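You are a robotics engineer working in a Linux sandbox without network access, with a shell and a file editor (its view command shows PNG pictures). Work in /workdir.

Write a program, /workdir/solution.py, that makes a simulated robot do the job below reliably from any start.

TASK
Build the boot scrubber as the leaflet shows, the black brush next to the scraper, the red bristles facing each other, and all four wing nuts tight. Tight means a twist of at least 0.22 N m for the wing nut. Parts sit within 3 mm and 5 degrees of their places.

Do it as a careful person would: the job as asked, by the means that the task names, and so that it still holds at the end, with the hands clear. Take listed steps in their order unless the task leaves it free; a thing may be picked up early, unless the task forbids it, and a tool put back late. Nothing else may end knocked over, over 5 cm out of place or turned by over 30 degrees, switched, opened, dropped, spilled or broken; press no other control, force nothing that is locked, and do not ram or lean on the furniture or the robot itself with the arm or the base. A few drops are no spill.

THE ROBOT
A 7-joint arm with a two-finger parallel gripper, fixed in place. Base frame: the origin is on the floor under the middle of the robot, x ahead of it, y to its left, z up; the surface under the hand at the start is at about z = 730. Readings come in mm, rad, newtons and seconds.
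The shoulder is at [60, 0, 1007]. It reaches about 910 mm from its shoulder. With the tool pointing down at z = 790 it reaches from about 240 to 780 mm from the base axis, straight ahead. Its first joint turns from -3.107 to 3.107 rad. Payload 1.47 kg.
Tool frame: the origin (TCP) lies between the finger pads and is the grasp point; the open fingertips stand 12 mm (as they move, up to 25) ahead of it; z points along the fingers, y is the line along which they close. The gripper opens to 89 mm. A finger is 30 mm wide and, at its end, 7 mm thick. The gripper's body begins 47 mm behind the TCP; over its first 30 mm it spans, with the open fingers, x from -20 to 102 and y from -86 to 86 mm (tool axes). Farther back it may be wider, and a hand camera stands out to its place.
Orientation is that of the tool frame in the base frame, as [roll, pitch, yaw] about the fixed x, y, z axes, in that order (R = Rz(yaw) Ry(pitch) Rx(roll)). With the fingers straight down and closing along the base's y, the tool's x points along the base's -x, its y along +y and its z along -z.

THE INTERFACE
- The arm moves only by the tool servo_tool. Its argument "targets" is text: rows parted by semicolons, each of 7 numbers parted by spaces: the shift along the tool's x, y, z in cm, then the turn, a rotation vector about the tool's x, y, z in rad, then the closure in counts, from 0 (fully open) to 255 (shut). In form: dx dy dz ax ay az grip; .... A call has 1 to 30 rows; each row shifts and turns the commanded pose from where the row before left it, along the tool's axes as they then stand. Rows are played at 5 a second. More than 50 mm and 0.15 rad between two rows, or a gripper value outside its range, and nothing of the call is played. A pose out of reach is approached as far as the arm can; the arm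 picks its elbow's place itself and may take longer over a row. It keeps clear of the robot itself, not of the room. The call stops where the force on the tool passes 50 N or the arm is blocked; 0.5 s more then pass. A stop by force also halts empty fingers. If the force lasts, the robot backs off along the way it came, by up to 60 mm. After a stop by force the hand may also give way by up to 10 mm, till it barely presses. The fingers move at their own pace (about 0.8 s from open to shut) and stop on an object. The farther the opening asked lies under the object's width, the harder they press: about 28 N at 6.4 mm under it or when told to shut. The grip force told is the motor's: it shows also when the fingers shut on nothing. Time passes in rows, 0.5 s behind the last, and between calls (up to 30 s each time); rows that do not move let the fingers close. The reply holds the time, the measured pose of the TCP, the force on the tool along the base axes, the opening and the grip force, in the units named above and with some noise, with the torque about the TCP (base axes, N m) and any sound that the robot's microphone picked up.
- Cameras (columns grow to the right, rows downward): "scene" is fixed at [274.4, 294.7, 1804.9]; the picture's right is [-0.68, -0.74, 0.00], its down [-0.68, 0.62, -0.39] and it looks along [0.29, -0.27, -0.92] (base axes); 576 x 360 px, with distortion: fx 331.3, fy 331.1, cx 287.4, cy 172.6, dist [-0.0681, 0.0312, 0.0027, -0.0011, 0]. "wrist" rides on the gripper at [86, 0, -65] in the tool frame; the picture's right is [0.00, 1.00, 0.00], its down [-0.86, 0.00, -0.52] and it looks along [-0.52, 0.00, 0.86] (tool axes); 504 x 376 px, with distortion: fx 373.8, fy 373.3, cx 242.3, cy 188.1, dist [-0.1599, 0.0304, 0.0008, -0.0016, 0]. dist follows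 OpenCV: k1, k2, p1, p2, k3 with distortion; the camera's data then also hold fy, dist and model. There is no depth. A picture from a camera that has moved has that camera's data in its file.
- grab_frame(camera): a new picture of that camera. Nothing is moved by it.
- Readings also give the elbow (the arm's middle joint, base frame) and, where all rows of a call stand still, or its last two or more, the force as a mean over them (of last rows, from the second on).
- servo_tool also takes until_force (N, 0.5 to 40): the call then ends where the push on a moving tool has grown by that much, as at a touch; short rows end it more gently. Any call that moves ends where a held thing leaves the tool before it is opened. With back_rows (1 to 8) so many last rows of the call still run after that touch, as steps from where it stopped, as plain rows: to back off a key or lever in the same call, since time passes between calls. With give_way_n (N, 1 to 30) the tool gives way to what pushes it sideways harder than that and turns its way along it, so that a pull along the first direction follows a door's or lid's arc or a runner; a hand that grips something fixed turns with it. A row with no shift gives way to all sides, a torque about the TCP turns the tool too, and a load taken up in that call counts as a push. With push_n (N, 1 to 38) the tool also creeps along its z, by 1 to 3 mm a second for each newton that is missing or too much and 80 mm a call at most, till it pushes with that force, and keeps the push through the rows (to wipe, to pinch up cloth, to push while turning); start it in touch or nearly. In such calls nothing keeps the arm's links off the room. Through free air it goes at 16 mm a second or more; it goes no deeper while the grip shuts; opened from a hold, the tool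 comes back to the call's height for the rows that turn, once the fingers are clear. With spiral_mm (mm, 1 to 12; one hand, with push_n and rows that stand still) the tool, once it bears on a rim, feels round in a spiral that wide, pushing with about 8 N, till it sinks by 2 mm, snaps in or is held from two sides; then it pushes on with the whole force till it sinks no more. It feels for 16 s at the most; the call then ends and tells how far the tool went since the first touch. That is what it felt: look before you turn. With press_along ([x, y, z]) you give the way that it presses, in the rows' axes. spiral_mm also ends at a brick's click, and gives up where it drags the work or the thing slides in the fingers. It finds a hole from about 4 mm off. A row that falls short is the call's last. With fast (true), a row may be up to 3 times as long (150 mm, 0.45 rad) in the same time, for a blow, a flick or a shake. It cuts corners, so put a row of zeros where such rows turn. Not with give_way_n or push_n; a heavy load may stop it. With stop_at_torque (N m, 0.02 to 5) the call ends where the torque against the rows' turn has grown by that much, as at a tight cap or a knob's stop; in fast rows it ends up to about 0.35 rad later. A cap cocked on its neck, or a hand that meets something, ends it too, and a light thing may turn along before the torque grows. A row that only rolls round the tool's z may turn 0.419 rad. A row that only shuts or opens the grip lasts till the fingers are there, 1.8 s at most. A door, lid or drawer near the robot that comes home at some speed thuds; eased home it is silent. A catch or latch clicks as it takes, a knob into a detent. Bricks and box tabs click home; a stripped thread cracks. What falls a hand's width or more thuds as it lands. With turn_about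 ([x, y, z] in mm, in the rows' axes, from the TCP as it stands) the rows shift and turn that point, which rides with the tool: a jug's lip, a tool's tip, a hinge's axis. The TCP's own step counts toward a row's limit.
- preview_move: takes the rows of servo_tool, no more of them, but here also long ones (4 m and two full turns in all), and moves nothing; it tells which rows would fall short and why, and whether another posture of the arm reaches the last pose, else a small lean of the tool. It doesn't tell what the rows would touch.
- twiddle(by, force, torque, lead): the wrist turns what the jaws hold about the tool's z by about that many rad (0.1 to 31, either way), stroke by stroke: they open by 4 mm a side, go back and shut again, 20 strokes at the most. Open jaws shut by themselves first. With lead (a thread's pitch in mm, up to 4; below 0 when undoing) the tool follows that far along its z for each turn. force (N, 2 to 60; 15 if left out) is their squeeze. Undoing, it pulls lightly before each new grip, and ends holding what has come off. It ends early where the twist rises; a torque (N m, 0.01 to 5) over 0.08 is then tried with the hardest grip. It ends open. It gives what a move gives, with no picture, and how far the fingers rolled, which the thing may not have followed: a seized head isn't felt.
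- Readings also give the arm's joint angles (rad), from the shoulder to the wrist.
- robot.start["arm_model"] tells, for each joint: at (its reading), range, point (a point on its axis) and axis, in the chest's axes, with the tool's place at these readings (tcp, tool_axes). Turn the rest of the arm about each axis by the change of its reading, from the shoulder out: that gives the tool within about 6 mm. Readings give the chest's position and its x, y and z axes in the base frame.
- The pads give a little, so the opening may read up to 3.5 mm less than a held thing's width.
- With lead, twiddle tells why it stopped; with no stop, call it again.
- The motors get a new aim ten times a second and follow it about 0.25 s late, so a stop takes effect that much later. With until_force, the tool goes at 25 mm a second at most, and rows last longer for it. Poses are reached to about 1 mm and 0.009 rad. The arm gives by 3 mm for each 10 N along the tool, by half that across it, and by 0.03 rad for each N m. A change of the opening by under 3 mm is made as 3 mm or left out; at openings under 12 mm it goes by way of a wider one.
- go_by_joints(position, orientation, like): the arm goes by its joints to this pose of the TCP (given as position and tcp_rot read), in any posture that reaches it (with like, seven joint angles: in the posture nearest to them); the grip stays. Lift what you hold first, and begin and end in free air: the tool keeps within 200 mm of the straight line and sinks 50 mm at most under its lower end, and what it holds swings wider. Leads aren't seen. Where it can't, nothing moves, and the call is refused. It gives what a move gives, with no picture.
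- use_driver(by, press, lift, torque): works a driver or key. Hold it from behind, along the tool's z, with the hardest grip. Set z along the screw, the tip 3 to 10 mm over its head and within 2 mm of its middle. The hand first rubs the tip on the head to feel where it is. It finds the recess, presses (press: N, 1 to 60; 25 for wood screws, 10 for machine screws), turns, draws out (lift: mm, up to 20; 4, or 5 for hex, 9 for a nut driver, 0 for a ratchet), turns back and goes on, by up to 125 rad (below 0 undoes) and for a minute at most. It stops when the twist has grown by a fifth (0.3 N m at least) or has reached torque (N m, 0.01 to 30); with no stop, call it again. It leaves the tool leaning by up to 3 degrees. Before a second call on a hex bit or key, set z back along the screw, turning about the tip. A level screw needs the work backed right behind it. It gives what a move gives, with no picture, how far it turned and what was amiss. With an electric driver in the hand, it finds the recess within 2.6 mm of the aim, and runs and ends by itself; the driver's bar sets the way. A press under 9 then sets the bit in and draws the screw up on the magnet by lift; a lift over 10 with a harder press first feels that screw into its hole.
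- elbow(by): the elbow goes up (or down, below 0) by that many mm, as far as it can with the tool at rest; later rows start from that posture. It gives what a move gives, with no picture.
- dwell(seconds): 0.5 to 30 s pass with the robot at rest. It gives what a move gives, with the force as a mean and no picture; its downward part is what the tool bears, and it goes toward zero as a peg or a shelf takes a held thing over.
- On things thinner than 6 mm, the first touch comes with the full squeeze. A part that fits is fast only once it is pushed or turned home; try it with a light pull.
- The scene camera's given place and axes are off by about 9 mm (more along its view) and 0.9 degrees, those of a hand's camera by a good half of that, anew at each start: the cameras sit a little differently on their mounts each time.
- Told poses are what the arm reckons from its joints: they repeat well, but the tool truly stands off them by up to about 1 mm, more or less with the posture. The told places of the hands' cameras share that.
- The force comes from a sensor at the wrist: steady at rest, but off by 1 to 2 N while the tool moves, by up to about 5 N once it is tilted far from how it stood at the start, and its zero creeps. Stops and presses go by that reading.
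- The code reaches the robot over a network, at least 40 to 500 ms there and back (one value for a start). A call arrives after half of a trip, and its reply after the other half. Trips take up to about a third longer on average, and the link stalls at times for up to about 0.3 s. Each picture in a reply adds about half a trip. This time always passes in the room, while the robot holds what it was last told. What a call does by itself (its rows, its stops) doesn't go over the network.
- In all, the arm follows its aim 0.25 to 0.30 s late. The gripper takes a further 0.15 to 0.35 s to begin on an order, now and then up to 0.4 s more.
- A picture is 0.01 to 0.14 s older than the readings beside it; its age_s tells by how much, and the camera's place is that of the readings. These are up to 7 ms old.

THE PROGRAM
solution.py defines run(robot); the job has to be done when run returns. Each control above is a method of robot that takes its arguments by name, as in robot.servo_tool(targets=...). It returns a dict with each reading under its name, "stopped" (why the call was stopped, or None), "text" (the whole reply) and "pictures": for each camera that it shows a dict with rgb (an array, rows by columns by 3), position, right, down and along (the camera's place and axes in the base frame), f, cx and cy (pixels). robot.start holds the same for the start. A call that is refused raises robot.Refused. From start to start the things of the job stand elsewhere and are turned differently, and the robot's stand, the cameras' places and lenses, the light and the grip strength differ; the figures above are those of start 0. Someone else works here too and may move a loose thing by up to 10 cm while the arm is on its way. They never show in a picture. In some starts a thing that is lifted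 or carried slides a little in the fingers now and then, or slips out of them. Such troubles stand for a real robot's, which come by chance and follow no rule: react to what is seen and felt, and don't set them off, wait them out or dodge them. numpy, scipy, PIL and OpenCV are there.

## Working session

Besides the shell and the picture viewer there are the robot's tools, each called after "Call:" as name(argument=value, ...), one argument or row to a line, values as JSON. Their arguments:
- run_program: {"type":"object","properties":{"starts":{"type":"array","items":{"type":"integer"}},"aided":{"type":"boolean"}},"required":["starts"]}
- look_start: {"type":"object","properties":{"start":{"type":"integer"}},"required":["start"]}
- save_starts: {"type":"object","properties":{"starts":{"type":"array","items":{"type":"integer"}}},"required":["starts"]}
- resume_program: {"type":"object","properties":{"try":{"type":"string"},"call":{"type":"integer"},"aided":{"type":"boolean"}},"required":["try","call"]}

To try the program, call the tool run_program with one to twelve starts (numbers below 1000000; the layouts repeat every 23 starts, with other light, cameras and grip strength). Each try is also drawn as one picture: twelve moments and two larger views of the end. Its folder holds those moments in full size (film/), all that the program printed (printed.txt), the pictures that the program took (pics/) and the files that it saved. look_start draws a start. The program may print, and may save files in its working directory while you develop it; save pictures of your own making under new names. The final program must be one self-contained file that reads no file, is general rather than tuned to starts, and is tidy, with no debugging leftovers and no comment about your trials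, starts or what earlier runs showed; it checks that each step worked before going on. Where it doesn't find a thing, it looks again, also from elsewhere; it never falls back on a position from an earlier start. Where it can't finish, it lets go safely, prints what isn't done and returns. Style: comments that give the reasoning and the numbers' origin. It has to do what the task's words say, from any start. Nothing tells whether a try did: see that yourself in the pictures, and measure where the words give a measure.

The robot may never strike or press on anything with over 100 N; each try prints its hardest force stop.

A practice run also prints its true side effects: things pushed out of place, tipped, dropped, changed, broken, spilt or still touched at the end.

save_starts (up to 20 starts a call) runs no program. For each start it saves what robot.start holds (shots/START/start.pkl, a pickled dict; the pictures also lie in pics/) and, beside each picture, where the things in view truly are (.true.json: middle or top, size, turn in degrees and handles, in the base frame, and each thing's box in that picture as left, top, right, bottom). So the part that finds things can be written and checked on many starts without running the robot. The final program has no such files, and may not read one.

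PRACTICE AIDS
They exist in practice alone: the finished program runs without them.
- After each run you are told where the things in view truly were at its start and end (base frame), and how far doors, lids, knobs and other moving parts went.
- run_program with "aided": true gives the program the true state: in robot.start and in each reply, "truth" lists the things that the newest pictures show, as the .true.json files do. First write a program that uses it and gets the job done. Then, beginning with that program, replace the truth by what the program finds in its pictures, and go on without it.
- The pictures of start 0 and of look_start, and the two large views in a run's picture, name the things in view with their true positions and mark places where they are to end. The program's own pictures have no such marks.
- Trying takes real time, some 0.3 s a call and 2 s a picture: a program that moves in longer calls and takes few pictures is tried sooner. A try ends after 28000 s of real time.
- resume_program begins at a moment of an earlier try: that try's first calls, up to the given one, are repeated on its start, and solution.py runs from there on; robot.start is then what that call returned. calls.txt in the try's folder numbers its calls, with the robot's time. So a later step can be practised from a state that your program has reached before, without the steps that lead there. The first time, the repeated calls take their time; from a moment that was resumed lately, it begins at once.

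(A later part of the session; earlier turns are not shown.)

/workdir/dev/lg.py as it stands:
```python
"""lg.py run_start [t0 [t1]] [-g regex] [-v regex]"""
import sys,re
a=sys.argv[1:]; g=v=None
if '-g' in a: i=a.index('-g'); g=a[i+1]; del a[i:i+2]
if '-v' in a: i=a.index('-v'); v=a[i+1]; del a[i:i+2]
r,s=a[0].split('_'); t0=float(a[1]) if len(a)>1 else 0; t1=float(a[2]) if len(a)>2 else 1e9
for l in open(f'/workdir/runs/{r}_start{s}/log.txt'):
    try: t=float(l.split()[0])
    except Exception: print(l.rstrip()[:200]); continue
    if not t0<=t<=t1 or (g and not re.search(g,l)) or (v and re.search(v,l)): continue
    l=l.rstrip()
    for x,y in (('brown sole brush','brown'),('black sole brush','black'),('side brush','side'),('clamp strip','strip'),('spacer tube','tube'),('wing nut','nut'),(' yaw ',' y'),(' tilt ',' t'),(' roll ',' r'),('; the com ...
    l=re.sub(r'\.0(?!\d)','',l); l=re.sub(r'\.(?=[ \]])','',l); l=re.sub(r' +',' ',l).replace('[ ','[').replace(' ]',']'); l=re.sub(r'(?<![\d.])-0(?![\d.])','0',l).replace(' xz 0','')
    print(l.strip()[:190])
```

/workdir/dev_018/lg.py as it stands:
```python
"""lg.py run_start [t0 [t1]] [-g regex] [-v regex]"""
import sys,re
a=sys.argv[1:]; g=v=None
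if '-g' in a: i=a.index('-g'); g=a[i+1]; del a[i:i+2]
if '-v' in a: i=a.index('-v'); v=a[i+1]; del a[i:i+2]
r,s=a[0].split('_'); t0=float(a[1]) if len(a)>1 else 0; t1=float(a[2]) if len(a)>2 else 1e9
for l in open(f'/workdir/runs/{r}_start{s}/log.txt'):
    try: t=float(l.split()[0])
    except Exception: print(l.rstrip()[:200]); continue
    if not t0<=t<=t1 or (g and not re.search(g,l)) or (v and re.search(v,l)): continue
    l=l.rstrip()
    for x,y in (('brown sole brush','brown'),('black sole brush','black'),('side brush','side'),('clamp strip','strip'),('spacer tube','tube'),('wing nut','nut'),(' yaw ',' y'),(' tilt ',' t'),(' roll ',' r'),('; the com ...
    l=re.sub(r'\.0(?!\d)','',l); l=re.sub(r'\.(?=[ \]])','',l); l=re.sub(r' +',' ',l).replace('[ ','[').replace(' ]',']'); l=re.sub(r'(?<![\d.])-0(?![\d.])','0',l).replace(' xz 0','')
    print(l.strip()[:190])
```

Call:
run_program(
  starts=[51,57,60,63,64,65,67,68],
  aided=true,
)

```text
start 51: the program ran to its end; ended at 975 s after 616 calls; force stops 0; side effects: none; picture: runs/019_start51/film.png
truly, at the start (base frame, mm): black sole brush middle [789.0, -338.0, 760.0], turned -118.0 degrees; brown sole brush middle [706.0, -359.0, 760.0], turned -90.0 degrees; brown sole brush middle [634.0, -359.0, 760.0], turned -90.0 degrees; mud scraper middle [573.0, -359.0, 766.0], turned -90.0 degrees; side brush middle [698.0, 288.0, 758.0], turned -90.0 degrees; clamp strip middle [698.0, 113.0, 751.0], turned -90.0 degrees; side brush middle [698.0, 196.0, 758.0], turned -90.0 degrees; clamp strip middle [698.0, -231.0, 751.0], turned -90.0 degrees; spacer tube middle [578.0, 257.0, 759.0], turned 92.0 degrees; spacer tube middle [533.0, 240.0, 759.0], turned -90.0 degrees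; spacer tube middle [434.0, 104.0, 748.0], turned 15.0 degrees; spacer tube middle [498.0, 7.0, 759.0], turned -155.0 degrees; wing nut middle [522.0, -134.0, 749.0], turned -180.0 degrees; wing nut middle [474.0, -234.0, 737.0], turned -117.0 degrees; wing nut middle [528.0, -376.0, 749.0], turned -121.0 degrees; wing nut middle [442.0, -401.0, 738.0], turned -67.0 degrees
truly, at the end (base frame, mm): black sole brush middle [624.0, -59.0, 767.0], turned -90.0 degrees; brown sole brush middle [747.0, -59.0, 767.0], turned -90.0 degrees; brown sole brush middle [686.0, -58.0, 767.0], turned 90.0 degrees; mud scraper middle [575.0, -58.0, 773.0], turned -90.0 degrees; side brush middle [698.0, 288.0, 758.0], turned -90.0 degrees; clamp strip middle [698.0, 113.0, 751.0], turned -90.0 degrees; side brush middle [698.0, 196.0, 758.0], turned -90.0 degrees; clamp strip middle [698.0, -231.0, 751.0], turned -90.0 degrees; spacer tube middle [617.0, -151.0, 766.0], turned 55.0 degrees; spacer tube middle [753.0, 33.0, 766.0], turned -111.0 degrees; spacer tube middle [448.0, 20.0, 739.0], turned 116.0 degrees; spacer tube middle [617.0, 33.0, 766.0], turned -157.0 degrees; wing nut middle [524.0, -134.0, 749.0], turned -180.0 degrees; wing nut middle [474.0, -234.0, 737.0], turned -117.0 degrees; wing nut middle [529.0, -374.0, 749.0], turned -121.0 degrees; wing nut middle [442.0, -401.0, 738.0], turned -67.0 degrees
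Not finished: a spacer tube could not be built in. Not built in: 1 x spacer tube, 2 x side brush, 2 x clamp strip, 4 x wing nut.

start 57: the program ran to its end; ended at 1587 s after 851 calls; force stops 0; side effects: none; picture: runs/019_start57/film.png
truly, at the start (base frame, mm): black sole brush middle [778.0, -309.0, 760.0], turned -90.0 degrees; brown sole brush middle [706.0, -309.0, 760.0], turned -90.0 degrees; brown sole brush middle [634.0, -309.0, 760.0], turned -90.0 degrees; mud scraper middle [573.0, -309.0, 766.0], turned -90.0 degrees; side brush middle [698.0, 338.0, 758.0], turned -90.0 degrees; clamp strip middle [698.0, 163.0, 751.0], turned -90.0 degrees; side brush middle [698.0, 246.0, 758.0], turned -90.0 degrees; clamp strip middle [698.0, -181.0, 751.0], turned -90.0 degrees; spacer tube middle [484.0, 408.0, 739.0], turned -177.0 degrees; spacer tube middle [533.0, 290.0, 759.0], turned -90.0 degrees; spacer tube middle [521.0, 25.0, 759.0], turned 79.0 degrees; spacer tube middle [432.0, 275.0, 748.0], turned -19.0 degrees; wing nut middle [497.0, -135.0, 749.0], turned -39.0 degrees; wing nut middle [434.0, -172.0, 738.0], turned 76.0 degrees; wing nut middle [454.0, -266.0, 738.0], turned -95.0 degrees; wing nut middle [431.0, -367.0, 738.0], turned 129.0 degrees
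truly, at the end (base frame, mm): black sole brush middle [623.0, -9.0, 767.0], turned 90.0 degrees; brown sole brush middle [747.0, -9.0, 767.0], turned -90.0 degrees; brown sole brush middle [685.0, -9.0, 767.0], turned -90.0 degrees; mud scraper middle [575.0, -9.0, 773.0], turned -90.0 degrees; side brush middle [685.0, -87.0, 801.0], turned 90.0 degrees; clamp strip middle [686.0, 84.0, 819.0], turned -90.0 degrees; side brush middle [686.0, 70.0, 801.0], turned -90.0 degrees; clamp strip middle [685.0, -102.0, 819.0], turned -90.0 degrees; spacer tube middle [752.0, -102.0, 766.0], turned 6.0 degrees; spacer tube middle [753.0, 82.0, 766.0], turned -111.0 degrees; spacer tube middle [617.0, -101.0, 766.0], turned 84.0 degrees; spacer tube middle [617.0, 83.0, 766.0], turned -36.0 degrees; wing nut middle [448.0, -11.0, 737.0], turned -90.0 degrees; wing nut middle [616.0, -101.0, 831.0], turned 129.0 degrees; wing nut middle [752.0, -101.0, 831.0], turned 134.0 degrees; wing nut middle [448.0, -229.0, 737.0], turned 61.0 degrees
Not finished: a wing nut could not be built in. Not built in: 2 x wing nut.

start 60: the program ran to its end; ended at 1650 s after 804 calls; force stops 0; side effects: none; picture: runs/019_start60/film.png
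truly, at the start (base frame, mm): black sole brush middle [778.0, -259.0, 760.0], turned -90.0 degrees; brown sole brush middle [706.0, -259.0, 760.0], turned -90.0 degrees; brown sole brush middle [634.0, -259.0, 760.0], turned -90.0 degrees; mud scraper middle [573.0, -259.0, 766.0], turned -90.0 degrees; side brush middle [698.0, 388.0, 758.0], turned -90.0 degrees; clamp strip middle [698.0, 213.0, 751.0], turned -90.0 degrees; side brush middle [698.0, 296.0, 758.0], turned -90.0 degrees; clamp strip middle [698.0, -131.0, 751.0], turned -90.0 degrees; spacer tube middle [464.0, 427.0, 739.0], turned -100.0 degrees; spacer tube middle [562.0, 390.0, 759.0], turned 39.0 degrees; spacer tube middle [504.0, 169.0, 759.0], turned 147.0 degrees; spacer tube middle [441.0, 78.0, 748.0], turned 17.0 degrees; wing nut middle [419.0, -98.0, 738.0], turned 40.0 degrees; wing nut middle [511.0, -118.0, 749.0], turned 50.0 degrees; wing nut middle [507.0, -253.0, 749.0], turned -178.0 degrees; wing nut middle [423.0, -286.0, 738.0], turned -8.0 degrees
truly, at the end (base frame, mm): black sole brush middle [623.0, 42.0, 767.0], turned 90.0 degrees; brown sole brush middle [747.0, 41.0, 767.0], turned 90.0 degrees; brown sole brush middle [685.0, 42.0, 767.0], turned 90.0 degrees; mud scraper middle [575.0, 41.0, 773.0], turned -90.0 degrees; side brush middle [685.0, 120.0, 801.0], turned -90.0 degrees; clamp strip middle [686.0, 134.0, 820.0], turned -90.0 degrees; side brush middle [686.0, -37.0, 801.0], turned 90.0 degrees; clamp strip middle [686.0, -51.0, 819.0], turned -90.0 degrees; spacer tube middle [753.0, -50.0, 766.0], turned -80.0 degrees; spacer tube middle [753.0, 133.0, 766.0], turned -31.0 degrees; spacer tube middle [617.0, -50.0, 766.0], turned 120.0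 degrees; spacer tube middle [617.0, 134.0, 766.0], turned 18.0 degrees; wing nut middle [617.0, -51.0, 831.0], turned -40.0 degrees; wing nut middle [617.0, 133.0, 832.0], turned -74.0 degrees; wing nut middle [753.0, 134.0, 832.0], turned 106.0 degrees; wing nut middle [753.0, -50.0, 831.0], turned 138.0 degrees
The boot scrubber is built, and its four wing nuts are tight.

start 63: the program ran to its end; ended at 1251 s after 626 calls; force stops 0; side effects: none; picture: runs/019_start63/film.png
truly, at the start (base frame, mm): black sole brush middle [786.0, -341.0, 760.0], turned -60.0 degrees; brown sole brush middle [706.0, -359.0, 760.0], turned -90.0 degrees; brown sole brush middle [634.0, -359.0, 760.0], turned -90.0 degrees; mud scraper middle [573.0, -359.0, 766.0], turned -90.0 degrees; side brush middle [656.0, 293.0, 758.0], turned -84.0 degrees; clamp strip middle [698.0, 113.0, 751.0], turned -90.0 degrees; side brush middle [698.0, 196.0, 758.0], turned -90.0 degrees; clamp strip middle [698.0, -231.0, 751.0], turned -90.0 degrees; spacer tube middle [515.0, 250.0, 759.0], turned 128.0 degrees; spacer tube middle [466.0, 313.0, 739.0], turned -81.0 degrees; spacer tube middle [503.0, 81.0, 759.0], turned 118.0 degrees; spacer tube middle [530.0, 5.0, 759.0], turned 123.0 degrees; wing nut middle [551.0, -256.0, 749.0], turned 109.0 degrees; wing nut middle [477.0, -291.0, 738.0], turned -159.0 degrees; wing nut middle [426.0, -319.0, 738.0], turned 116.0 degrees; wing nut middle [485.0, -383.0, 739.0], turned 165.0 degrees
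truly, at the end (base frame, mm): black sole brush middle [621.0, -60.0, 767.0], turned -89.0 degrees; brown sole brush middle [745.0, -59.0, 767.0], turned -89.0 degrees; brown sole brush middle [683.0, -59.0, 767.0], turned -89.0 degrees; mud scraper middle [572.0, -60.0, 773.0], turned 91.0 degrees; side brush middle [682.0, 19.0, 801.0], turned -89.0 degrees; clamp strip middle [683.0, 33.0, 819.0], turned -89.0 degrees; side brush middle [684.0, -138.0, 801.0], turned 91.0 degrees; clamp strip middle [685.0, -152.0, 819.0], turned -90.0 degrees; spacer tube middle [752.0, -150.0, 766.0], turned -35.0 degrees; spacer tube middle [615.0, -152.0, 766.0], turned 146.0 degrees; wing nut middle [750.0, 34.0, 831.0], turned 141.0 degrees; wing nut middle [614.0, 32.0, 831.0], turned 143.0 degrees; wing nut middle [616.0, -152.0, 831.0], turned 121.0 degrees; wing nut middle [752.0, -150.0, 831.0], turned 123.0 degrees; scrubber base middle [671.0, -59.0, 788.0], turned -89.0 degrees; boot scrubber job board middle [653.0, -59.0, 742.0], turned -90.0 degrees
The boot scrubber is built, and its four wing nuts are tight.

start 64: the program ran to its end; ended at 1252 s after 547 calls; force stops 0; side effects: none; picture: runs/019_start64/film.png
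truly, at the start (base frame, mm): black sole brush middle [778.0, -359.0, 760.0], turned -90.0 degrees; brown sole brush middle [706.0, -359.0, 760.0], turned -90.0 degrees; brown sole brush middle [626.0, -328.0, 760.0], turned 98.0 degrees; mud scraper middle [573.0, -359.0, 766.0], turned -90.0 degrees; side brush middle [708.0, 307.0, 758.0], turned 108.0 degrees; clamp strip middle [698.0, 113.0, 751.0], turned -90.0 degrees; side brush middle [698.0, 196.0, 758.0], turned -90.0 degrees; clamp strip middle [698.0, -231.0, 751.0], turned -90.0 degrees; spacer tube middle [559.0, 327.0, 759.0], turned 125.0 degrees; spacer tube middle [565.0, 252.0, 759.0], turned 57.0 degrees; spacer tube middle [424.0, 38.0, 748.0], turned 65.0 degrees; spacer tube middle [467.0, 169.0, 748.0], turned 106.0 degrees; wing nut middle [415.0, -177.0, 738.0], turned 49.0 degrees; wing nut middle [450.0, -307.0, 738.0], turned 72.0 degrees; wing nut middle [518.0, -350.0, 751.0], turned -90.0 degrees; wing nut middle [424.0, -378.0, 738.0], turned -43.0 degrees
truly, at the end (base frame, mm): black sole brush middle [623.0, -59.0, 767.0], turned 90.0 degrees; brown sole brush middle [747.0, -59.0, 767.0], turned -90.0 degrees; brown sole brush middle [685.0, -59.0, 767.0], turned -90.0 degrees; mud scraper middle [575.0, -58.0, 773.0], turned -90.0 degrees; side brush middle [685.0, -137.0, 801.0], turned 90.0 degrees; clamp strip middle [686.0, 33.0, 819.0], turned -90.0 degrees; side brush middle [686.0, 19.0, 801.0], turned -90.0 degrees; clamp strip middle [686.0, -152.0, 819.0], turned -90.0 degrees; spacer tube middle [753.0, -151.0, 766.0], turned 91.0 degrees; spacer tube middle [617.0, -150.0, 766.0], turned 3.0 degrees; spacer tube middle [617.0, 33.0, 766.0], turned 65.0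 degrees; spacer tube middle [753.0, 33.0, 766.0], turned 67.0 degrees; wing nut middle [617.0, 33.0, 831.0], turned 134.0 degrees; wing nut middle [753.0, 33.0, 831.0], turned 141.0 degrees; wing nut middle [617.0, -151.0, 831.0], turned -57.0 degrees; wing nut middle [753.0, -151.0, 831.0], turned 130.0 degrees
The boot scrubber is built, and its four wing nuts are tight.

start 65: the program ran to its end; ended at 986 s after 596 calls; force stops 0; side effects: none; picture: runs/019_start65/film.png
truly, at the start (base frame, mm): black sole brush middle [778.0, -359.0, 760.0], turned -90.0 degrees; brown sole brush middle [706.0, -359.0, 760.0], turned -90.0 degrees; brown sole brush middle [634.0, -359.0, 760.0], turned -90.0 degrees; mud scraper middle [573.0, -359.0, 766.0], turned -90.0 degrees; side brush middle [698.0, 288.0, 758.0], turned -90.0 degrees; clamp strip middle [698.0, 113.0, 751.0], turned -90.0 degrees; side brush middle [698.0, 196.0, 758.0], turned -90.0 degrees; clamp strip middle [698.0, -231.0, 751.0], turned -90.0 degrees; spacer tube middle [553.0, 241.0, 759.0], turned 63.0 degrees; spacer tube middle [465.0, 320.0, 739.0], turned -73.0 degrees; spacer tube middle [466.0, 159.0, 739.0], turned -81.0 degrees; spacer tube middle [471.0, -5.0, 748.0], turned 159.0 degrees; wing nut middle [496.0, -133.0, 749.0], turned 4.0 degrees; wing nut middle [556.0, -263.0, 749.0], turned -13.0 degrees; wing nut middle [424.0, -314.0, 738.0], turned -92.0 degrees; wing nut middle [451.0, -404.0, 738.0], turned -122.0 degrees
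truly, at the end (base frame, mm): black sole brush middle [624.0, -58.0, 767.0], turned -90.0 degrees; brown sole brush middle [748.0, -59.0, 767.0], turned -90.0 degrees; brown sole brush middle [686.0, -58.0, 767.0], turned -90.0 degrees; mud scraper middle [575.0, -59.0, 773.0], turned -90.0 degrees; side brush middle [698.0, 288.0, 758.0], turned -90.0 degrees; clamp strip middle [698.0, 113.0, 751.0], turned -90.0 degrees; side brush middle [698.0, 196.0, 758.0], turned -90.0 degrees; clamp strip middle [698.0, -231.0, 751.0], turned -90.0 degrees; spacer tube middle [753.0, 33.0, 766.0], turned 41.0 degrees; spacer tube middle [465.0, 320.0, 739.0], turned -73.0 degrees; spacer tube middle [448.0, 21.0, 739.0], turned 121.0 degrees; spacer tube middle [617.0, 33.0, 766.0], turned 156.0 degrees; wing nut middle [498.0, -132.0, 749.0], turned 4.0 degrees; wing nut middle [559.0, -263.0, 749.0], turned -13.0 degrees; wing nut middle [424.0, -314.0, 738.0], turned -92.0 degrees; wing nut middle [451.0, -404.0, 738.0], turned -122.0 degrees
Not finished: a spacer tube could not be built in. Not built in: 2 x spacer tube, 2 x side brush, 2 x clamp strip, 4 x wing nut.

start 67: the program ran to its end; ended at 1375 s after 618 calls; force stops 0; side effects: none; picture: runs/019_start67/film.png
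truly, at the start (base frame, mm): black sole brush middle [778.0, -309.0, 760.0], turned -90.0 degrees; brown sole brush middle [706.0, -309.0, 760.0], turned -90.0 degrees; brown sole brush middle [634.0, -309.0, 760.0], turned -90.0 degrees; mud scraper middle [573.0, -309.0, 766.0], turned -90.0 degrees; side brush middle [698.0, 338.0, 758.0], turned -90.0 degrees; clamp strip middle [698.0, 163.0, 751.0], turned -90.0 degrees; side brush middle [698.0, 246.0, 758.0], turned -90.0 degrees; clamp strip middle [698.0, -181.0, 751.0], turned -90.0 degrees; spacer tube middle [556.0, 294.0, 759.0], turned -168.0 degrees; spacer tube middle [569.0, 350.0, 759.0], turned -106.0 degrees; spacer tube middle [457.0, 129.0, 748.0], turned -93.0 degrees; spacer tube middle [476.0, 198.0, 748.0], turned 38.0 degrees; wing nut middle [433.0, -87.0, 738.0], turned 57.0 degrees; wing nut middle [527.0, -183.0, 749.0], turned 99.0 degrees; wing nut middle [437.0, -266.0, 738.0], turned 76.0 degrees; wing nut middle [424.0, -361.0, 738.0], turned -176.0 degrees
truly, at the end (base frame, mm): black sole brush middle [618.0, -5.0, 767.0], turned 91.0 degrees; brown sole brush middle [742.0, -3.0, 767.0], turned -89.0 degrees; brown sole brush middle [680.0, -3.0, 767.0], turned 91.0 degrees; mud scraper middle [569.0, -5.0, 773.0], turned -89.0 degrees; side brush middle [681.0, -81.0, 801.0], turned 91.0 degrees; clamp strip middle [678.0, 89.0, 819.0], turned -89.0 degrees; side brush middle [679.0, 75.0, 801.0], turned -89.0 degrees; clamp strip middle [681.0, -96.0, 819.0], turned -89.0 degrees; spacer tube middle [746.0, 89.0, 766.0], turned 158.0 degrees; spacer tube middle [748.0, -94.0, 766.0], turned -156.0 degrees; spacer tube middle [610.0, 88.0, 766.0], turned -105.0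 degrees; spacer tube middle [613.0, -96.0, 766.0], turned 20.0 degrees; wing nut middle [613.0, -96.0, 831.0], turned -57.0 degrees; wing nut middle [610.0, 88.0, 831.0], turned 153.0 degrees; wing nut middle [746.0, 90.0, 831.0], turned 141.0 degrees; wing nut middle [749.0, -94.0, 831.0], turned 124.0 degrees
The boot scrubber is built, and its four wing nuts are tight.

start 68: the program ran to its end; ended at 1214 s after 639 calls; force stops 0; side effects: none; picture: runs/019_start68/film.png
truly, at the start (base frame, mm): black sole brush middle [787.0, -329.0, 760.0], turned 93.0 degrees; brown sole brush middle [706.0, -359.0, 760.0], turned -90.0 degrees; brown sole brush middle [634.0, -359.0, 760.0], turned -90.0 degrees; mud scraper middle [573.0, -359.0, 766.0], turned -90.0 degrees; side brush middle [698.0, 288.0, 758.0], turned -90.0 degrees; clamp strip middle [698.0, 113.0, 751.0], turned -90.0 degrees; side brush middle [698.0, 196.0, 758.0], turned -90.0 degrees; clamp strip middle [698.0, -231.0, 751.0], turned -90.0 degrees; spacer tube middle [569.0, 361.0, 739.0], turned 4.0 degrees; spacer tube middle [504.0, 284.0, 759.0], turned 14.0 degrees; spacer tube middle [504.0, 6.0, 759.0], turned -14.0 degrees; spacer tube middle [473.0, 135.0, 748.0], turned -163.0 degrees; wing nut middle [421.0, -175.0, 738.0], turned 134.0 degrees; wing nut middle [465.0, -246.0, 738.0], turned -9.0 degrees; wing nut middle [456.0, -310.0, 738.0], turned -12.0 degrees; wing nut middle [477.0, -395.0, 738.0], turned -96.0 degrees
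truly, at the end (base frame, mm): black sole brush middle [624.0, -58.0, 767.0], turned -90.0 degrees; brown sole brush middle [748.0, -59.0, 767.0], turned -90.0 degrees; brown sole brush middle [686.0, -58.0, 767.0], turned -90.0 degrees; mud scraper middle [575.0, -58.0, 773.0], turned -90.0 degrees; side brush middle [686.0, -137.0, 801.0], turned 90.0 degrees; clamp strip middle [686.0, 34.0, 819.0], turned -90.0 degrees; side brush middle [686.0, 20.0, 801.0], turned -90.0 degrees; clamp strip middle [686.0, -151.0, 819.0], turned -90.0 degrees; spacer tube middle [753.0, -151.0, 766.0], turned 144.0 degrees; spacer tube middle [617.0, -150.0, 766.0], turned -33.0 degrees; wing nut middle [617.0, -151.0, 831.0], turned 122.0 degrees; wing nut middle [617.0, 33.0, 831.0], turned -41.0 degrees; wing nut middle [753.0, 33.0, 831.0], turned 140.0 degrees; wing nut middle [753.0, -151.0, 831.0], turned 123.0 degrees; scrubber base middle [673.0, -59.0, 788.0], turned -90.0 degrees; boot scrubber job board middle [653.0, -59.0, 742.0], turned -90.0 degrees
The boot scrubber is built, and its four wing nuts are tight.
```

```bash
cd /workdir/dev; sed -i 's/except Exception: print(l.rstrip()\[:200\]); continue/except Exception:\n        if not g and len(a)<2 and not l.startswith(" "): print(l.rstrip()[:200])\n        continue/' lg.py; for s in 51 57 60 63 64 65 67 68; do echo "== $s"; python3 lg.py 019_$s -g 'TROUBLE|SOUND|spiral|NOT TIGHT|not confirmed|too high|base checked|^[ 0-9.]+ end' | cut -c1-150 | awk '{k=$2$3$4$5$6$7; if(k==p){n++}else{if(n)print "   x",n; n=0; print}; p=k} END{if(n)print "   x",n}' | head -24; done
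```

```text
== 51
88.4 TROUBLE a move was stopped (row 5: the held thing left the tool)
213.7 SOUND ['heard: thud']
215 TROUBLE a move was stopped (the held thing left the tool)
974.2 end 1392.57
== 57
659.8 TROUBLE a move was stopped (row 6: the held thing left the tool)
   x 1
1173.6 SOUND ['heard: thud']
1175.1 TROUBLE a move was stopped (the held thing left the tool)
1585.6 end 2117.79
== 60
284.8 SOUND ['heard: thud']
286.6 TROUBLE a move was stopped (row 5: the held thing left the tool)
   x 1
893.6 TROUBLE the fingers closed to 4 mm
917 TROUBLE a move was stopped (row 5: the held thing left the tool)
1106.3 TROUBLE the fingers closed to 0 mm
1121.4 not confirmed 83 nut [448.8 -183.3 737.8] y142 t89 xz 17 [0.46 0.46] | [428 -211 737] y-28 t119
1121.4 TROUBLE it is not where it was
1373.5 TROUBLE a move was stopped (row 5: the held thing left the tool)
1453.2 TROUBLE the fingers closed to 15 mm
1646.5 end 2347.32
== 63
144.2 spiral to [-1.8 -1.3 3.5] way 10.02 None
170.3 spiral to [-0.2 -1.1 3.5] way 10.02 None
196.6 spiral to [-1.7 -1.5 3.7] way 10.02 None
209.8 spiral to [-1.4 0.4 3.6] way 10.02 row 2: it sank and bears again or is held from two sides
227.9 base checked 0.94 [-2.1 -0.5 0 0 0 0.5]
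237.8 TROUBLE a move was stopped (row 5: the held thing left the tool)
1249.4 end 1994.98
== 64
120.6 spiral to [-0.2 1.5 1.6] way 10.01 row 2: it sank and bears again or is held from two sides
141.7 base checked 0.94 [-0.4 -0.1 0 0 0 0]
1248.5 end 1783.04
== 65
221.9 not confirmed 28 tube [552.8 242.4 759.7] y2 t0 [0.52 0.06] | [544 193 759] y55 t0
221.9 TROUBLE it is not where it was
984.6 end 1340.92
== 67
381.5 TROUBLE a move was stopped (row 5: the held thing left the tool)
735 spiral to [-3.8 -0.7 -0.7] way 6.91 None
754 spiral to [0.8 -6.4 -6.8] way 6.91 row 2: it sank and bears again or is held from two sides
770.1 spiral to [0.4 -5.9 -6.8] way 6.91 row 2: it sank and bears again or is held from two sides
787.2 spiral to [3.4 -4.3 -7] way 6.91 row 2: it sank and bears again or is held from two sides
804.5 spiral to [-2.9 4.8 -0.1] way 6.91 row 2: it sank and bears again or is held from two sides
804.5 TROUBLE it would not go in
828.4 base checked 0.73 [-6 5.4 0 0 0 0.9]
1372.5 end 2192.19
== 68
117.8 TROUBLE no clear way was found
1211.1 end 1776.59
```

```bash
cd /workdir/dev; python3 lg.py 019_51 330 480 | cut -c1-160; echo; python3 lg.py 019_65 325 420 | cut -c1-160; echo;  python3 lg.py 019_57 1400 1500 | cut -c1-160
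```

```text
331.1 grip 18.4 off [0.3 -0.1 -0.1] f [0.1 0 0]
333.4 in hand 45 [0.5 0.1 0.1] [50 0.59] w 18.4 tube [449.2 61.3 872] y109 t90 xz -11 | [448 61 871] y109 t90
338.6 put down dz -0.74 True
341.3 fetch tube [448.8 61.4 740.2] y109 t90 xz -11 call 210
343 seen 46 tube [448.8 61.3 740.8] y109 t90 xz 1 [1 1] | [447 61 739] y109 t90
348.9 seen 47 tube [448.9 61.3 740.4] y109 t90 xz 5 [0.84 0.68] | [447 61 739] y109 t90
348.9 plan stage y19 t-20 r0 w 20 38 cost 2 -> [432.2 35.5 740.9] y19 t-20 r0
355 grip 18.7 off [0.6 0.4 -0.3] f [0.3 0.1 -0.1]
357.4 in hand 48 [0 0 0] [50 0.56] w 18.7 tube [449.5 41.1 872] y109 t90 xz 5 | [448 40 871] y110 t90
362.4 put down dz -0.52 True
365.1 fetch tube [449.6 41.3 740.4] y109 t90 xz 5 call 225
366.8 seen 49 tube [449.5 41 740.8] y109 t90 xz 2 [1 1] | [448 40 739] y109 t90
372.7 seen 50 tube [449.5 41.1 740.4] y109 t90 xz 2 [0.87 0.74] | [448 40 739] y109 t90
372.7 plan stage y19 t-20 r0 w 20 38 cost 2 -> [435.3 9.9 740.9] y39 t-20 r0
378.7 grip 18.4 off [0 0.5 0.2] f [0.4 0.1 0]
381.8 in hand 51 [0.2 0.1 0.1] [48 0.7] w 18.4 tube [449 21 871.5] y130 t90 xz 2 | [447 20 870] y128 t89
386.8 put down dz -0.46 True
389.5 fetch tube [449.4 21.1 740.5] y130 t90 xz 2 call 240
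391.1 seen 52 tube [449.1 20.2 740.8] y130 t90 xz -3 [1 1] | [447 20 739] y130 t90
396.5 seen 53 tube [449.1 20.5 740.3] y130 t90 xz -2 [0.91 0.82] | [447 20 739] y130 t90
396.5 plan stage y40 t-20 r0 w 20 38 cost 2 -> [435.3 9.9 740.9] y40 t-20 r0
402.6 grip 18.4 off [-0.1 0.7 0.2] f [0.5 -0.1 0.6]
405 in hand 54 [0 0.1 0.1] [48 0.71] w 18.4 tube [448.8 21.3 871.4] y130 t90 xz -2 | [448 21 871] y130 t90
410.1 put down dz -0.59 True
412.8 fetch tube [449 20.9 740.3] y130 t90 xz -2 call 255
414.4 seen 55 tube [448.9 20.6 740.8] y130 t90 xz -3 [1 1] | [447 20 739] y130 t90
419.7 seen 56 tube [448.8 20.8 740.3] y130 t90 xz -2 [0.93 0.86] | [447 20 739] y130 t90
419.7 plan stage y40 t-20 r0 w 20 38 cost 2 -> [435.4 9.8 740.9] y40 t-20 r0
425.9 grip 18.4 off [0.1 0.4 0] f [0.4 0.2 0.3]
428.2 in hand 57 [0.3 0.1 0.1] [48 0.72] w 18.4 tube [449.4 21.1 872.1] y130 t90 xz -1 | [448 20 871] y129 t89
433.3 put down dz -0.85 True
436.1 fetch tube [449.5 21.2 740.1] y130 t90 xz -2 call 270
437.6 seen 58 tube [449.5 21.1 740.8] y130 t90 xz -3 [1 1] | [448 20 739] y130 t90
443 seen 59 tube [449.3 21.3 740.3] y130 t90 xz -2 [0.92 0.83] | [448 20 739] y130 t90
443 plan stage y40 t-20 r0 w 20 38 cost 2 -> [435.5 9.7 740.9] y40 t-20 r0
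449.1 grip 18.4 off [0.2 0.1 0] f [0 -0.1 0.5]
451.5 in hand 60 [0 0.1 0.1] [48 0.71] w 18.4 tube [449.1 20.8 871.2] y130 t90 xz -2 | [448 20 870] y130 t90
456.5 put down dz -0.96 True
459.2 fetch tube [449.4 21.1 739.9] y130 t90 xz -2 call 285
460.8 seen 61 tube [449.7 21.2 740.8] y130 t90 xz -2 [1 1] | [448 21 739] y130 t90
466.8 seen 62 tube [449.6 21.4 740.3] y130 t90 xz -1 [0.92 0.84] | [448 21 739] y130 t90
466.8 plan stage y40 t-20 r0 w 20 38 cost 2 -> [435.5 9.7 740.9] y40 t-20 r0
473 grip 18.4 off [0.2 0.2 0.2] f [-0.1 0.1 1.2]
475.3 in hand 63 [-0.1 0.1 0.1] [48 0.73] w 18.4 tube [449.9 20.9 871.7] y131 t90 xz -1 | [448 20 871] y130 t90

325 in hand 41 [0 0 0] [46 0.6] w 18.5 tube [448.1 42.2 872.1] y119 t90 xz -2 | [448 41 871] y119 t90
330.3 put down dz -0.71 True
333.2 fetch tube [448 42.2 739.9] y119 t90 xz -2 call 190
334.8 seen 42 tube [447.9 41.8 740.5] y119 t90 xz -1 [1 1] | [448 41 739] y119 t90
340.6 seen 43 tube [447.9 42.1 740] y119 t90 xz 1 [0.93 0.86] | [448 41 739] y119 t90
340.6 plan stage y29 t-20 r0 w 20 38 cost 2 -> [431.7 13.4 740.6] y29 t-20 r0
347 grip 18.5 off [0.3 0.4 0] f [-0.3 -0.1 -0.4]
349.4 in hand 44 [0.4 0.1 0] [48 0.57] w 18.5 tube [447 22.6 871.8] y119 t90 xz 2 | [447 21 871] y120 t91
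354.7 put down dz -0.64 True
357.5 fetch tube [447.9 22.3 740] y119 t90 xz 2 call 205
359.2 seen 45 tube [446.8 21.7 740.6] y119 t90 [1 1] | [448 20 739] y119 t90
364.8 seen 46 tube [447 21.6 740.2] y119 t90 xz -4 [0.94 0.87] | [448 20 739] y119 t90
364.8 plan stage y29 t-20 r0 w 20 38 cost 2 -> [431.7 13.4 740.6] y29 t-20 r0
370.8 grip 18.5 off [-0.2 0 -0.3] f [-0.4 0 -0.6]
373.2 in hand 47 [0.2 0 0] [48 0.53] w 18.5 tube [447.7 22 872] y119 t90 xz -4 | [448 20 871] y119 t90
378.4 put down dz -0.79 True
381.4 fetch tube [447.3 22.7 739.8] y119 t90 xz -4 call 220
383.1 seen 48 tube [447.8 21.9 740.5] y119 t90 [1 1] | [448 21 739] y119 t90
388.6 seen 49 tube [447.7 22.2 740] y119 t90 xz 6 [0.9 0.81] | [448 21 739] y119 t90
388.6 plan stage y29 t-20 r0 w 20 38 cost 2 -> [431.7 13.4 740.6] y29 t-20 r0
394.3 grip 18.5 off [0.4 -0.4 0.1] f [-0.5 0 -0.6]
396.7 in hand 50 [0.4 0.1 0] [50 0.52] w 18.5 tube [447.9 23 870.8] y119 t90 xz 6 | [448 21 870] y119 t90
402.1 put down dz -0.6 True
405.1 fetch tube [447.6 22.2 740] y119 t90 xz 6 call 235
406.7 seen 51 tube [447.3 22 740.6] y119 t90 [1 1] | [448 21 739] y119 t90
412.2 seen 52 tube [447.2 22.2 740.1] y119 t90 xz 3 [0.93 0.85] | [448 21 739] y119 t90
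412.2 plan stage y29 t-20 r0 w 20 38 cost 2 -> [431.7 13.4 740.6] y29 t-20 r0
418.4 grip 18.5 off [0.3 -0.2 -0.6] f [-0.5 -0.1 -0.6]

1402.8 seen 129 nut [447.1 -9 736.9] y-96 t119 [0.93 0.91] | [448 -9 737] y-96 t119
1402.8 plan stage y-6 t0 r0 w 39.6 51.6 cost 30 grounded -> [455.6 -9.7 741.9] y-6 t0 r0
1411.5 grip 38.9 off [0.8 0 -1.8] f [-0.6 1.4 4.4]
1414.2 in hand 130 [0.3 0 -0.1] [124 0.96] w 38.9 nut [446 -9.7 867.7] y-96 t119 | [447 -10 868] y-96 t119
1420 put down dz -0.07 True
1423.1 fetch nut [447.3 -9.6 736.9] y-96 t119 call 753
1424.6 seen 131 nut [446 -9.4 737] y-96 t118 xz 1 [0.94 0.94] | [447 -10 737] y-96 t119
1429.5 seen 132 nut [446.1 -9.2 736.3] y84 t118 [0.92 0.9] | [447 -10 737] y-96 t119
1429.5 plan stage y-6 t0 r0 w 39.6 51.6 cost 30 grounded -> [455.6 -9.7 741.9] y-6 t0 r0
1438.6 grip 38.9 off [0.5 1.3 -1.6] f [-0.3 -0.5 4.7]
1441.3 in hand 133 [0.2 -0.1 -0.3] [126 0.97] w 38.9 nut [446.3 -10 867.7] y84 t118 | [448 -10 868] y-96 t117
1447.1 put down dz 0.02 True
1450.2 fetch nut [446.3 -9.4 737] y84 t118 call 769
1452.3 seen 134 nut [444.4 -9.7 736.9] y85 t118 xz -1 [0.95 0.95] | [446 -10 737] y-95 t119
1457.2 seen 135 nut [444.5 -9.5 736.5] y85 t118 xz -1 [0.92 0.9] | [446 -10 737] y-95 t119
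1457.2 plan stage y-5 t0 r0 w 39.6 51.6 cost 30 grounded -> [455.6 -9.6 741.9] y-5 t0 r0
1465.7 grip 38.9 off [0.7 1.7 -1.7] f [-0.4 -0.6 4.8]
1468.5 in hand 136 [0.6 0 -0.3] [126 0.91] w 38.9 nut [446.5 -9.6 867.1] y85 t118 xz -1 | [448 -10 868] y-95 t115
1474.5 put down dz -0.51 True
1477.6 fetch nut [447.2 -10.1 736.5] y85 t118 xz -1 call 785
1479.7 seen 137 nut [445.5 -10.2 736.9] y85 t119 [0.95 0.95] | [447 -11 737] y-95 t119
1484.6 seen 138 nut [445.6 -10.1 736.6] y85 t118 [0.92 0.9] | [447 -11 737] y-95 t119
1484.6 plan stage y-5 t0 r0 w 39.6 51.6 cost 30 grounded -> [455.6 -9.6 741.9] y-5 t0 r0
1493.3 grip 38.9 off [0.9 1.5 -1.6] f [-0.2 -0.4 4.1]
1496 in hand 139 [0.1 0 -0.2] [124 0.9] w 38.9 nut [446.7 -9.9 868.1] y85 t118 | [448 -10 868] y-95 t115
```

```bash
cd /workdir/dev; wc -l p*.py; ls; cat off.py; cat build.py
```

```text
   133 p1_geom.py
   207 p2_view.py
   183 p3_parts.py
   354 p4_scene.py
   177 p5_arm.py
   348 p6_plan.py
   574 p7_job.py
  1976 total
build.py
cam0.py
dv.py
ed.py
fitfing.py
fitnut.py
harness.py
kin.py
lg.py
lib0.py
mont.py
mounts.pkl
off.py
p1_geom.py
p2_view.py
p3_parts.py
p4_scene.py
p5_arm.py
p6_plan.py
p7_job.py
see.py
sfm.py
sh.py
short.py
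t2.py
t3.py
t4.py
t5.py
t6.py
t_.py
tplan.py
tr.py
truth.py
tsurvey.py
from dv import *
import time,sys,os
def log(*a): print(*[round(float(x),2) if isinstance(x,(float,np.floating)) else x for x in a])
def six(step): return np.r_[step[:3], np.degrees(step[3:])].round(1)
def attitude(T): return 'yaw %.0f tilt %.0f roll %.0f' % (heading(T), np.degrees(np.arcsin(T[2, 0])), np.degrees(np.arcsin(T[2, 1])))
LOG={}
def note(*a): pass
def true_of(p, view):
    L = [t for t in (getattr(view,'truth',None) or []) if p.kind.name in t['name']]
    if not L: return ''
    t = min(L, key=lambda t: np.linalg.norm(t['centre'] - p.middle))
    return f"| true {t['centre']} yaw {t['yaw']} tilt {t['tilt']}"
def rd(r): a,b=r.split('_'); return f'/workdir/runs/{a}_start{b}'
def calls(r): return sorted(int(os.path.basename(f)[1:-4]) for f in glob.glob(rd(r)+'/s[0-9]*.pkl'))
def job_at(r,call):
    call=max(c for c in calls(r) if c<=call)
    S=pickle.load(open(f'{rd(r)}/s{call:03d}.pkl','rb'))
    class R: start=dict(S['start'],**S['last'])
    job=Job(R); job.arm.__dict__.update(S['arm']); job.scene=Scene(S['base']); job.scene.board=S.get('board',S['base']); job.safe_height=S['safe']; job.n=S['n']
    for d in S['parts']:
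        p=Part(None,None); p.__dict__.update(d); p.kind=next(k for k in KINDS if k.name==d['kind']); job.scene.parts.append(p)
    return job
def job_for_view(r,n):
    return job_at(r,max(c for c in calls(r) if pickle.load(open(f'{rd(r)}/s{c:03d}.pkl','rb'))['n']<n))
def V(r,n): return lv(os.path.basename(rd(r)),n)
import dv as _dv
for _k in ('log','six','attitude','LOG','note','true_of'): setattr(_dv,_k,globals()[_k])
def zoom(v,parts,z=3,r=60,mat=None,c=None):
    im=draw(v,parts,z) if mat is None else np.dstack([np.uint8(cv2.resize(v.score[mat],None,fx=z,fy=z).clip(0,2)*127)]*3)
    c=(v.project(parts[0].middle if c is None else c)*z).astype(int); R=int(r*z)
    im=cv2.copyMakeBorder(im,R,R,R,R,cv2.BORDER_CONSTANT); c=c.clip(0,v.size*z)
    return lab(im[c[1]:c[1]+2*R,c[0]:c[0]+2*R],getattr(v,'n',''))
"""build.py final | dev [RUN CALL] [FILE]"""
import sys,glob,re,base64
mode=sys.argv[1]; a=sys.argv[2:]
src='\n\n'.join(open(f).read().strip('\n')+'\n' for f in sorted(glob.glob('/workdir/dev/p[0-9]_*.py')))
if mode=='final':
    src='\n'.join(l for l in src.split('\n') if not l.rstrip().endswith('#DEV'))
else:
    src+=open('/workdir/dev/harness.py').read()
    if len(a)>=2:
        r,s=a[0].split('_'); src+="import base64\nSTATE = pickle.loads(base64.b64decode(%r))\n"%base64.b64encode(open(f'/workdir/runs/{r}_start{s}/s{int(a[1]):03d}.pkl','rb').read()); a=a[2:]
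    if a: src+='\n'+open(a[0]).read()
compile(src,'solution','exec')
open('/workdir/solution.py','w').write(src); print(len(src.split('\n')),'lines')
```

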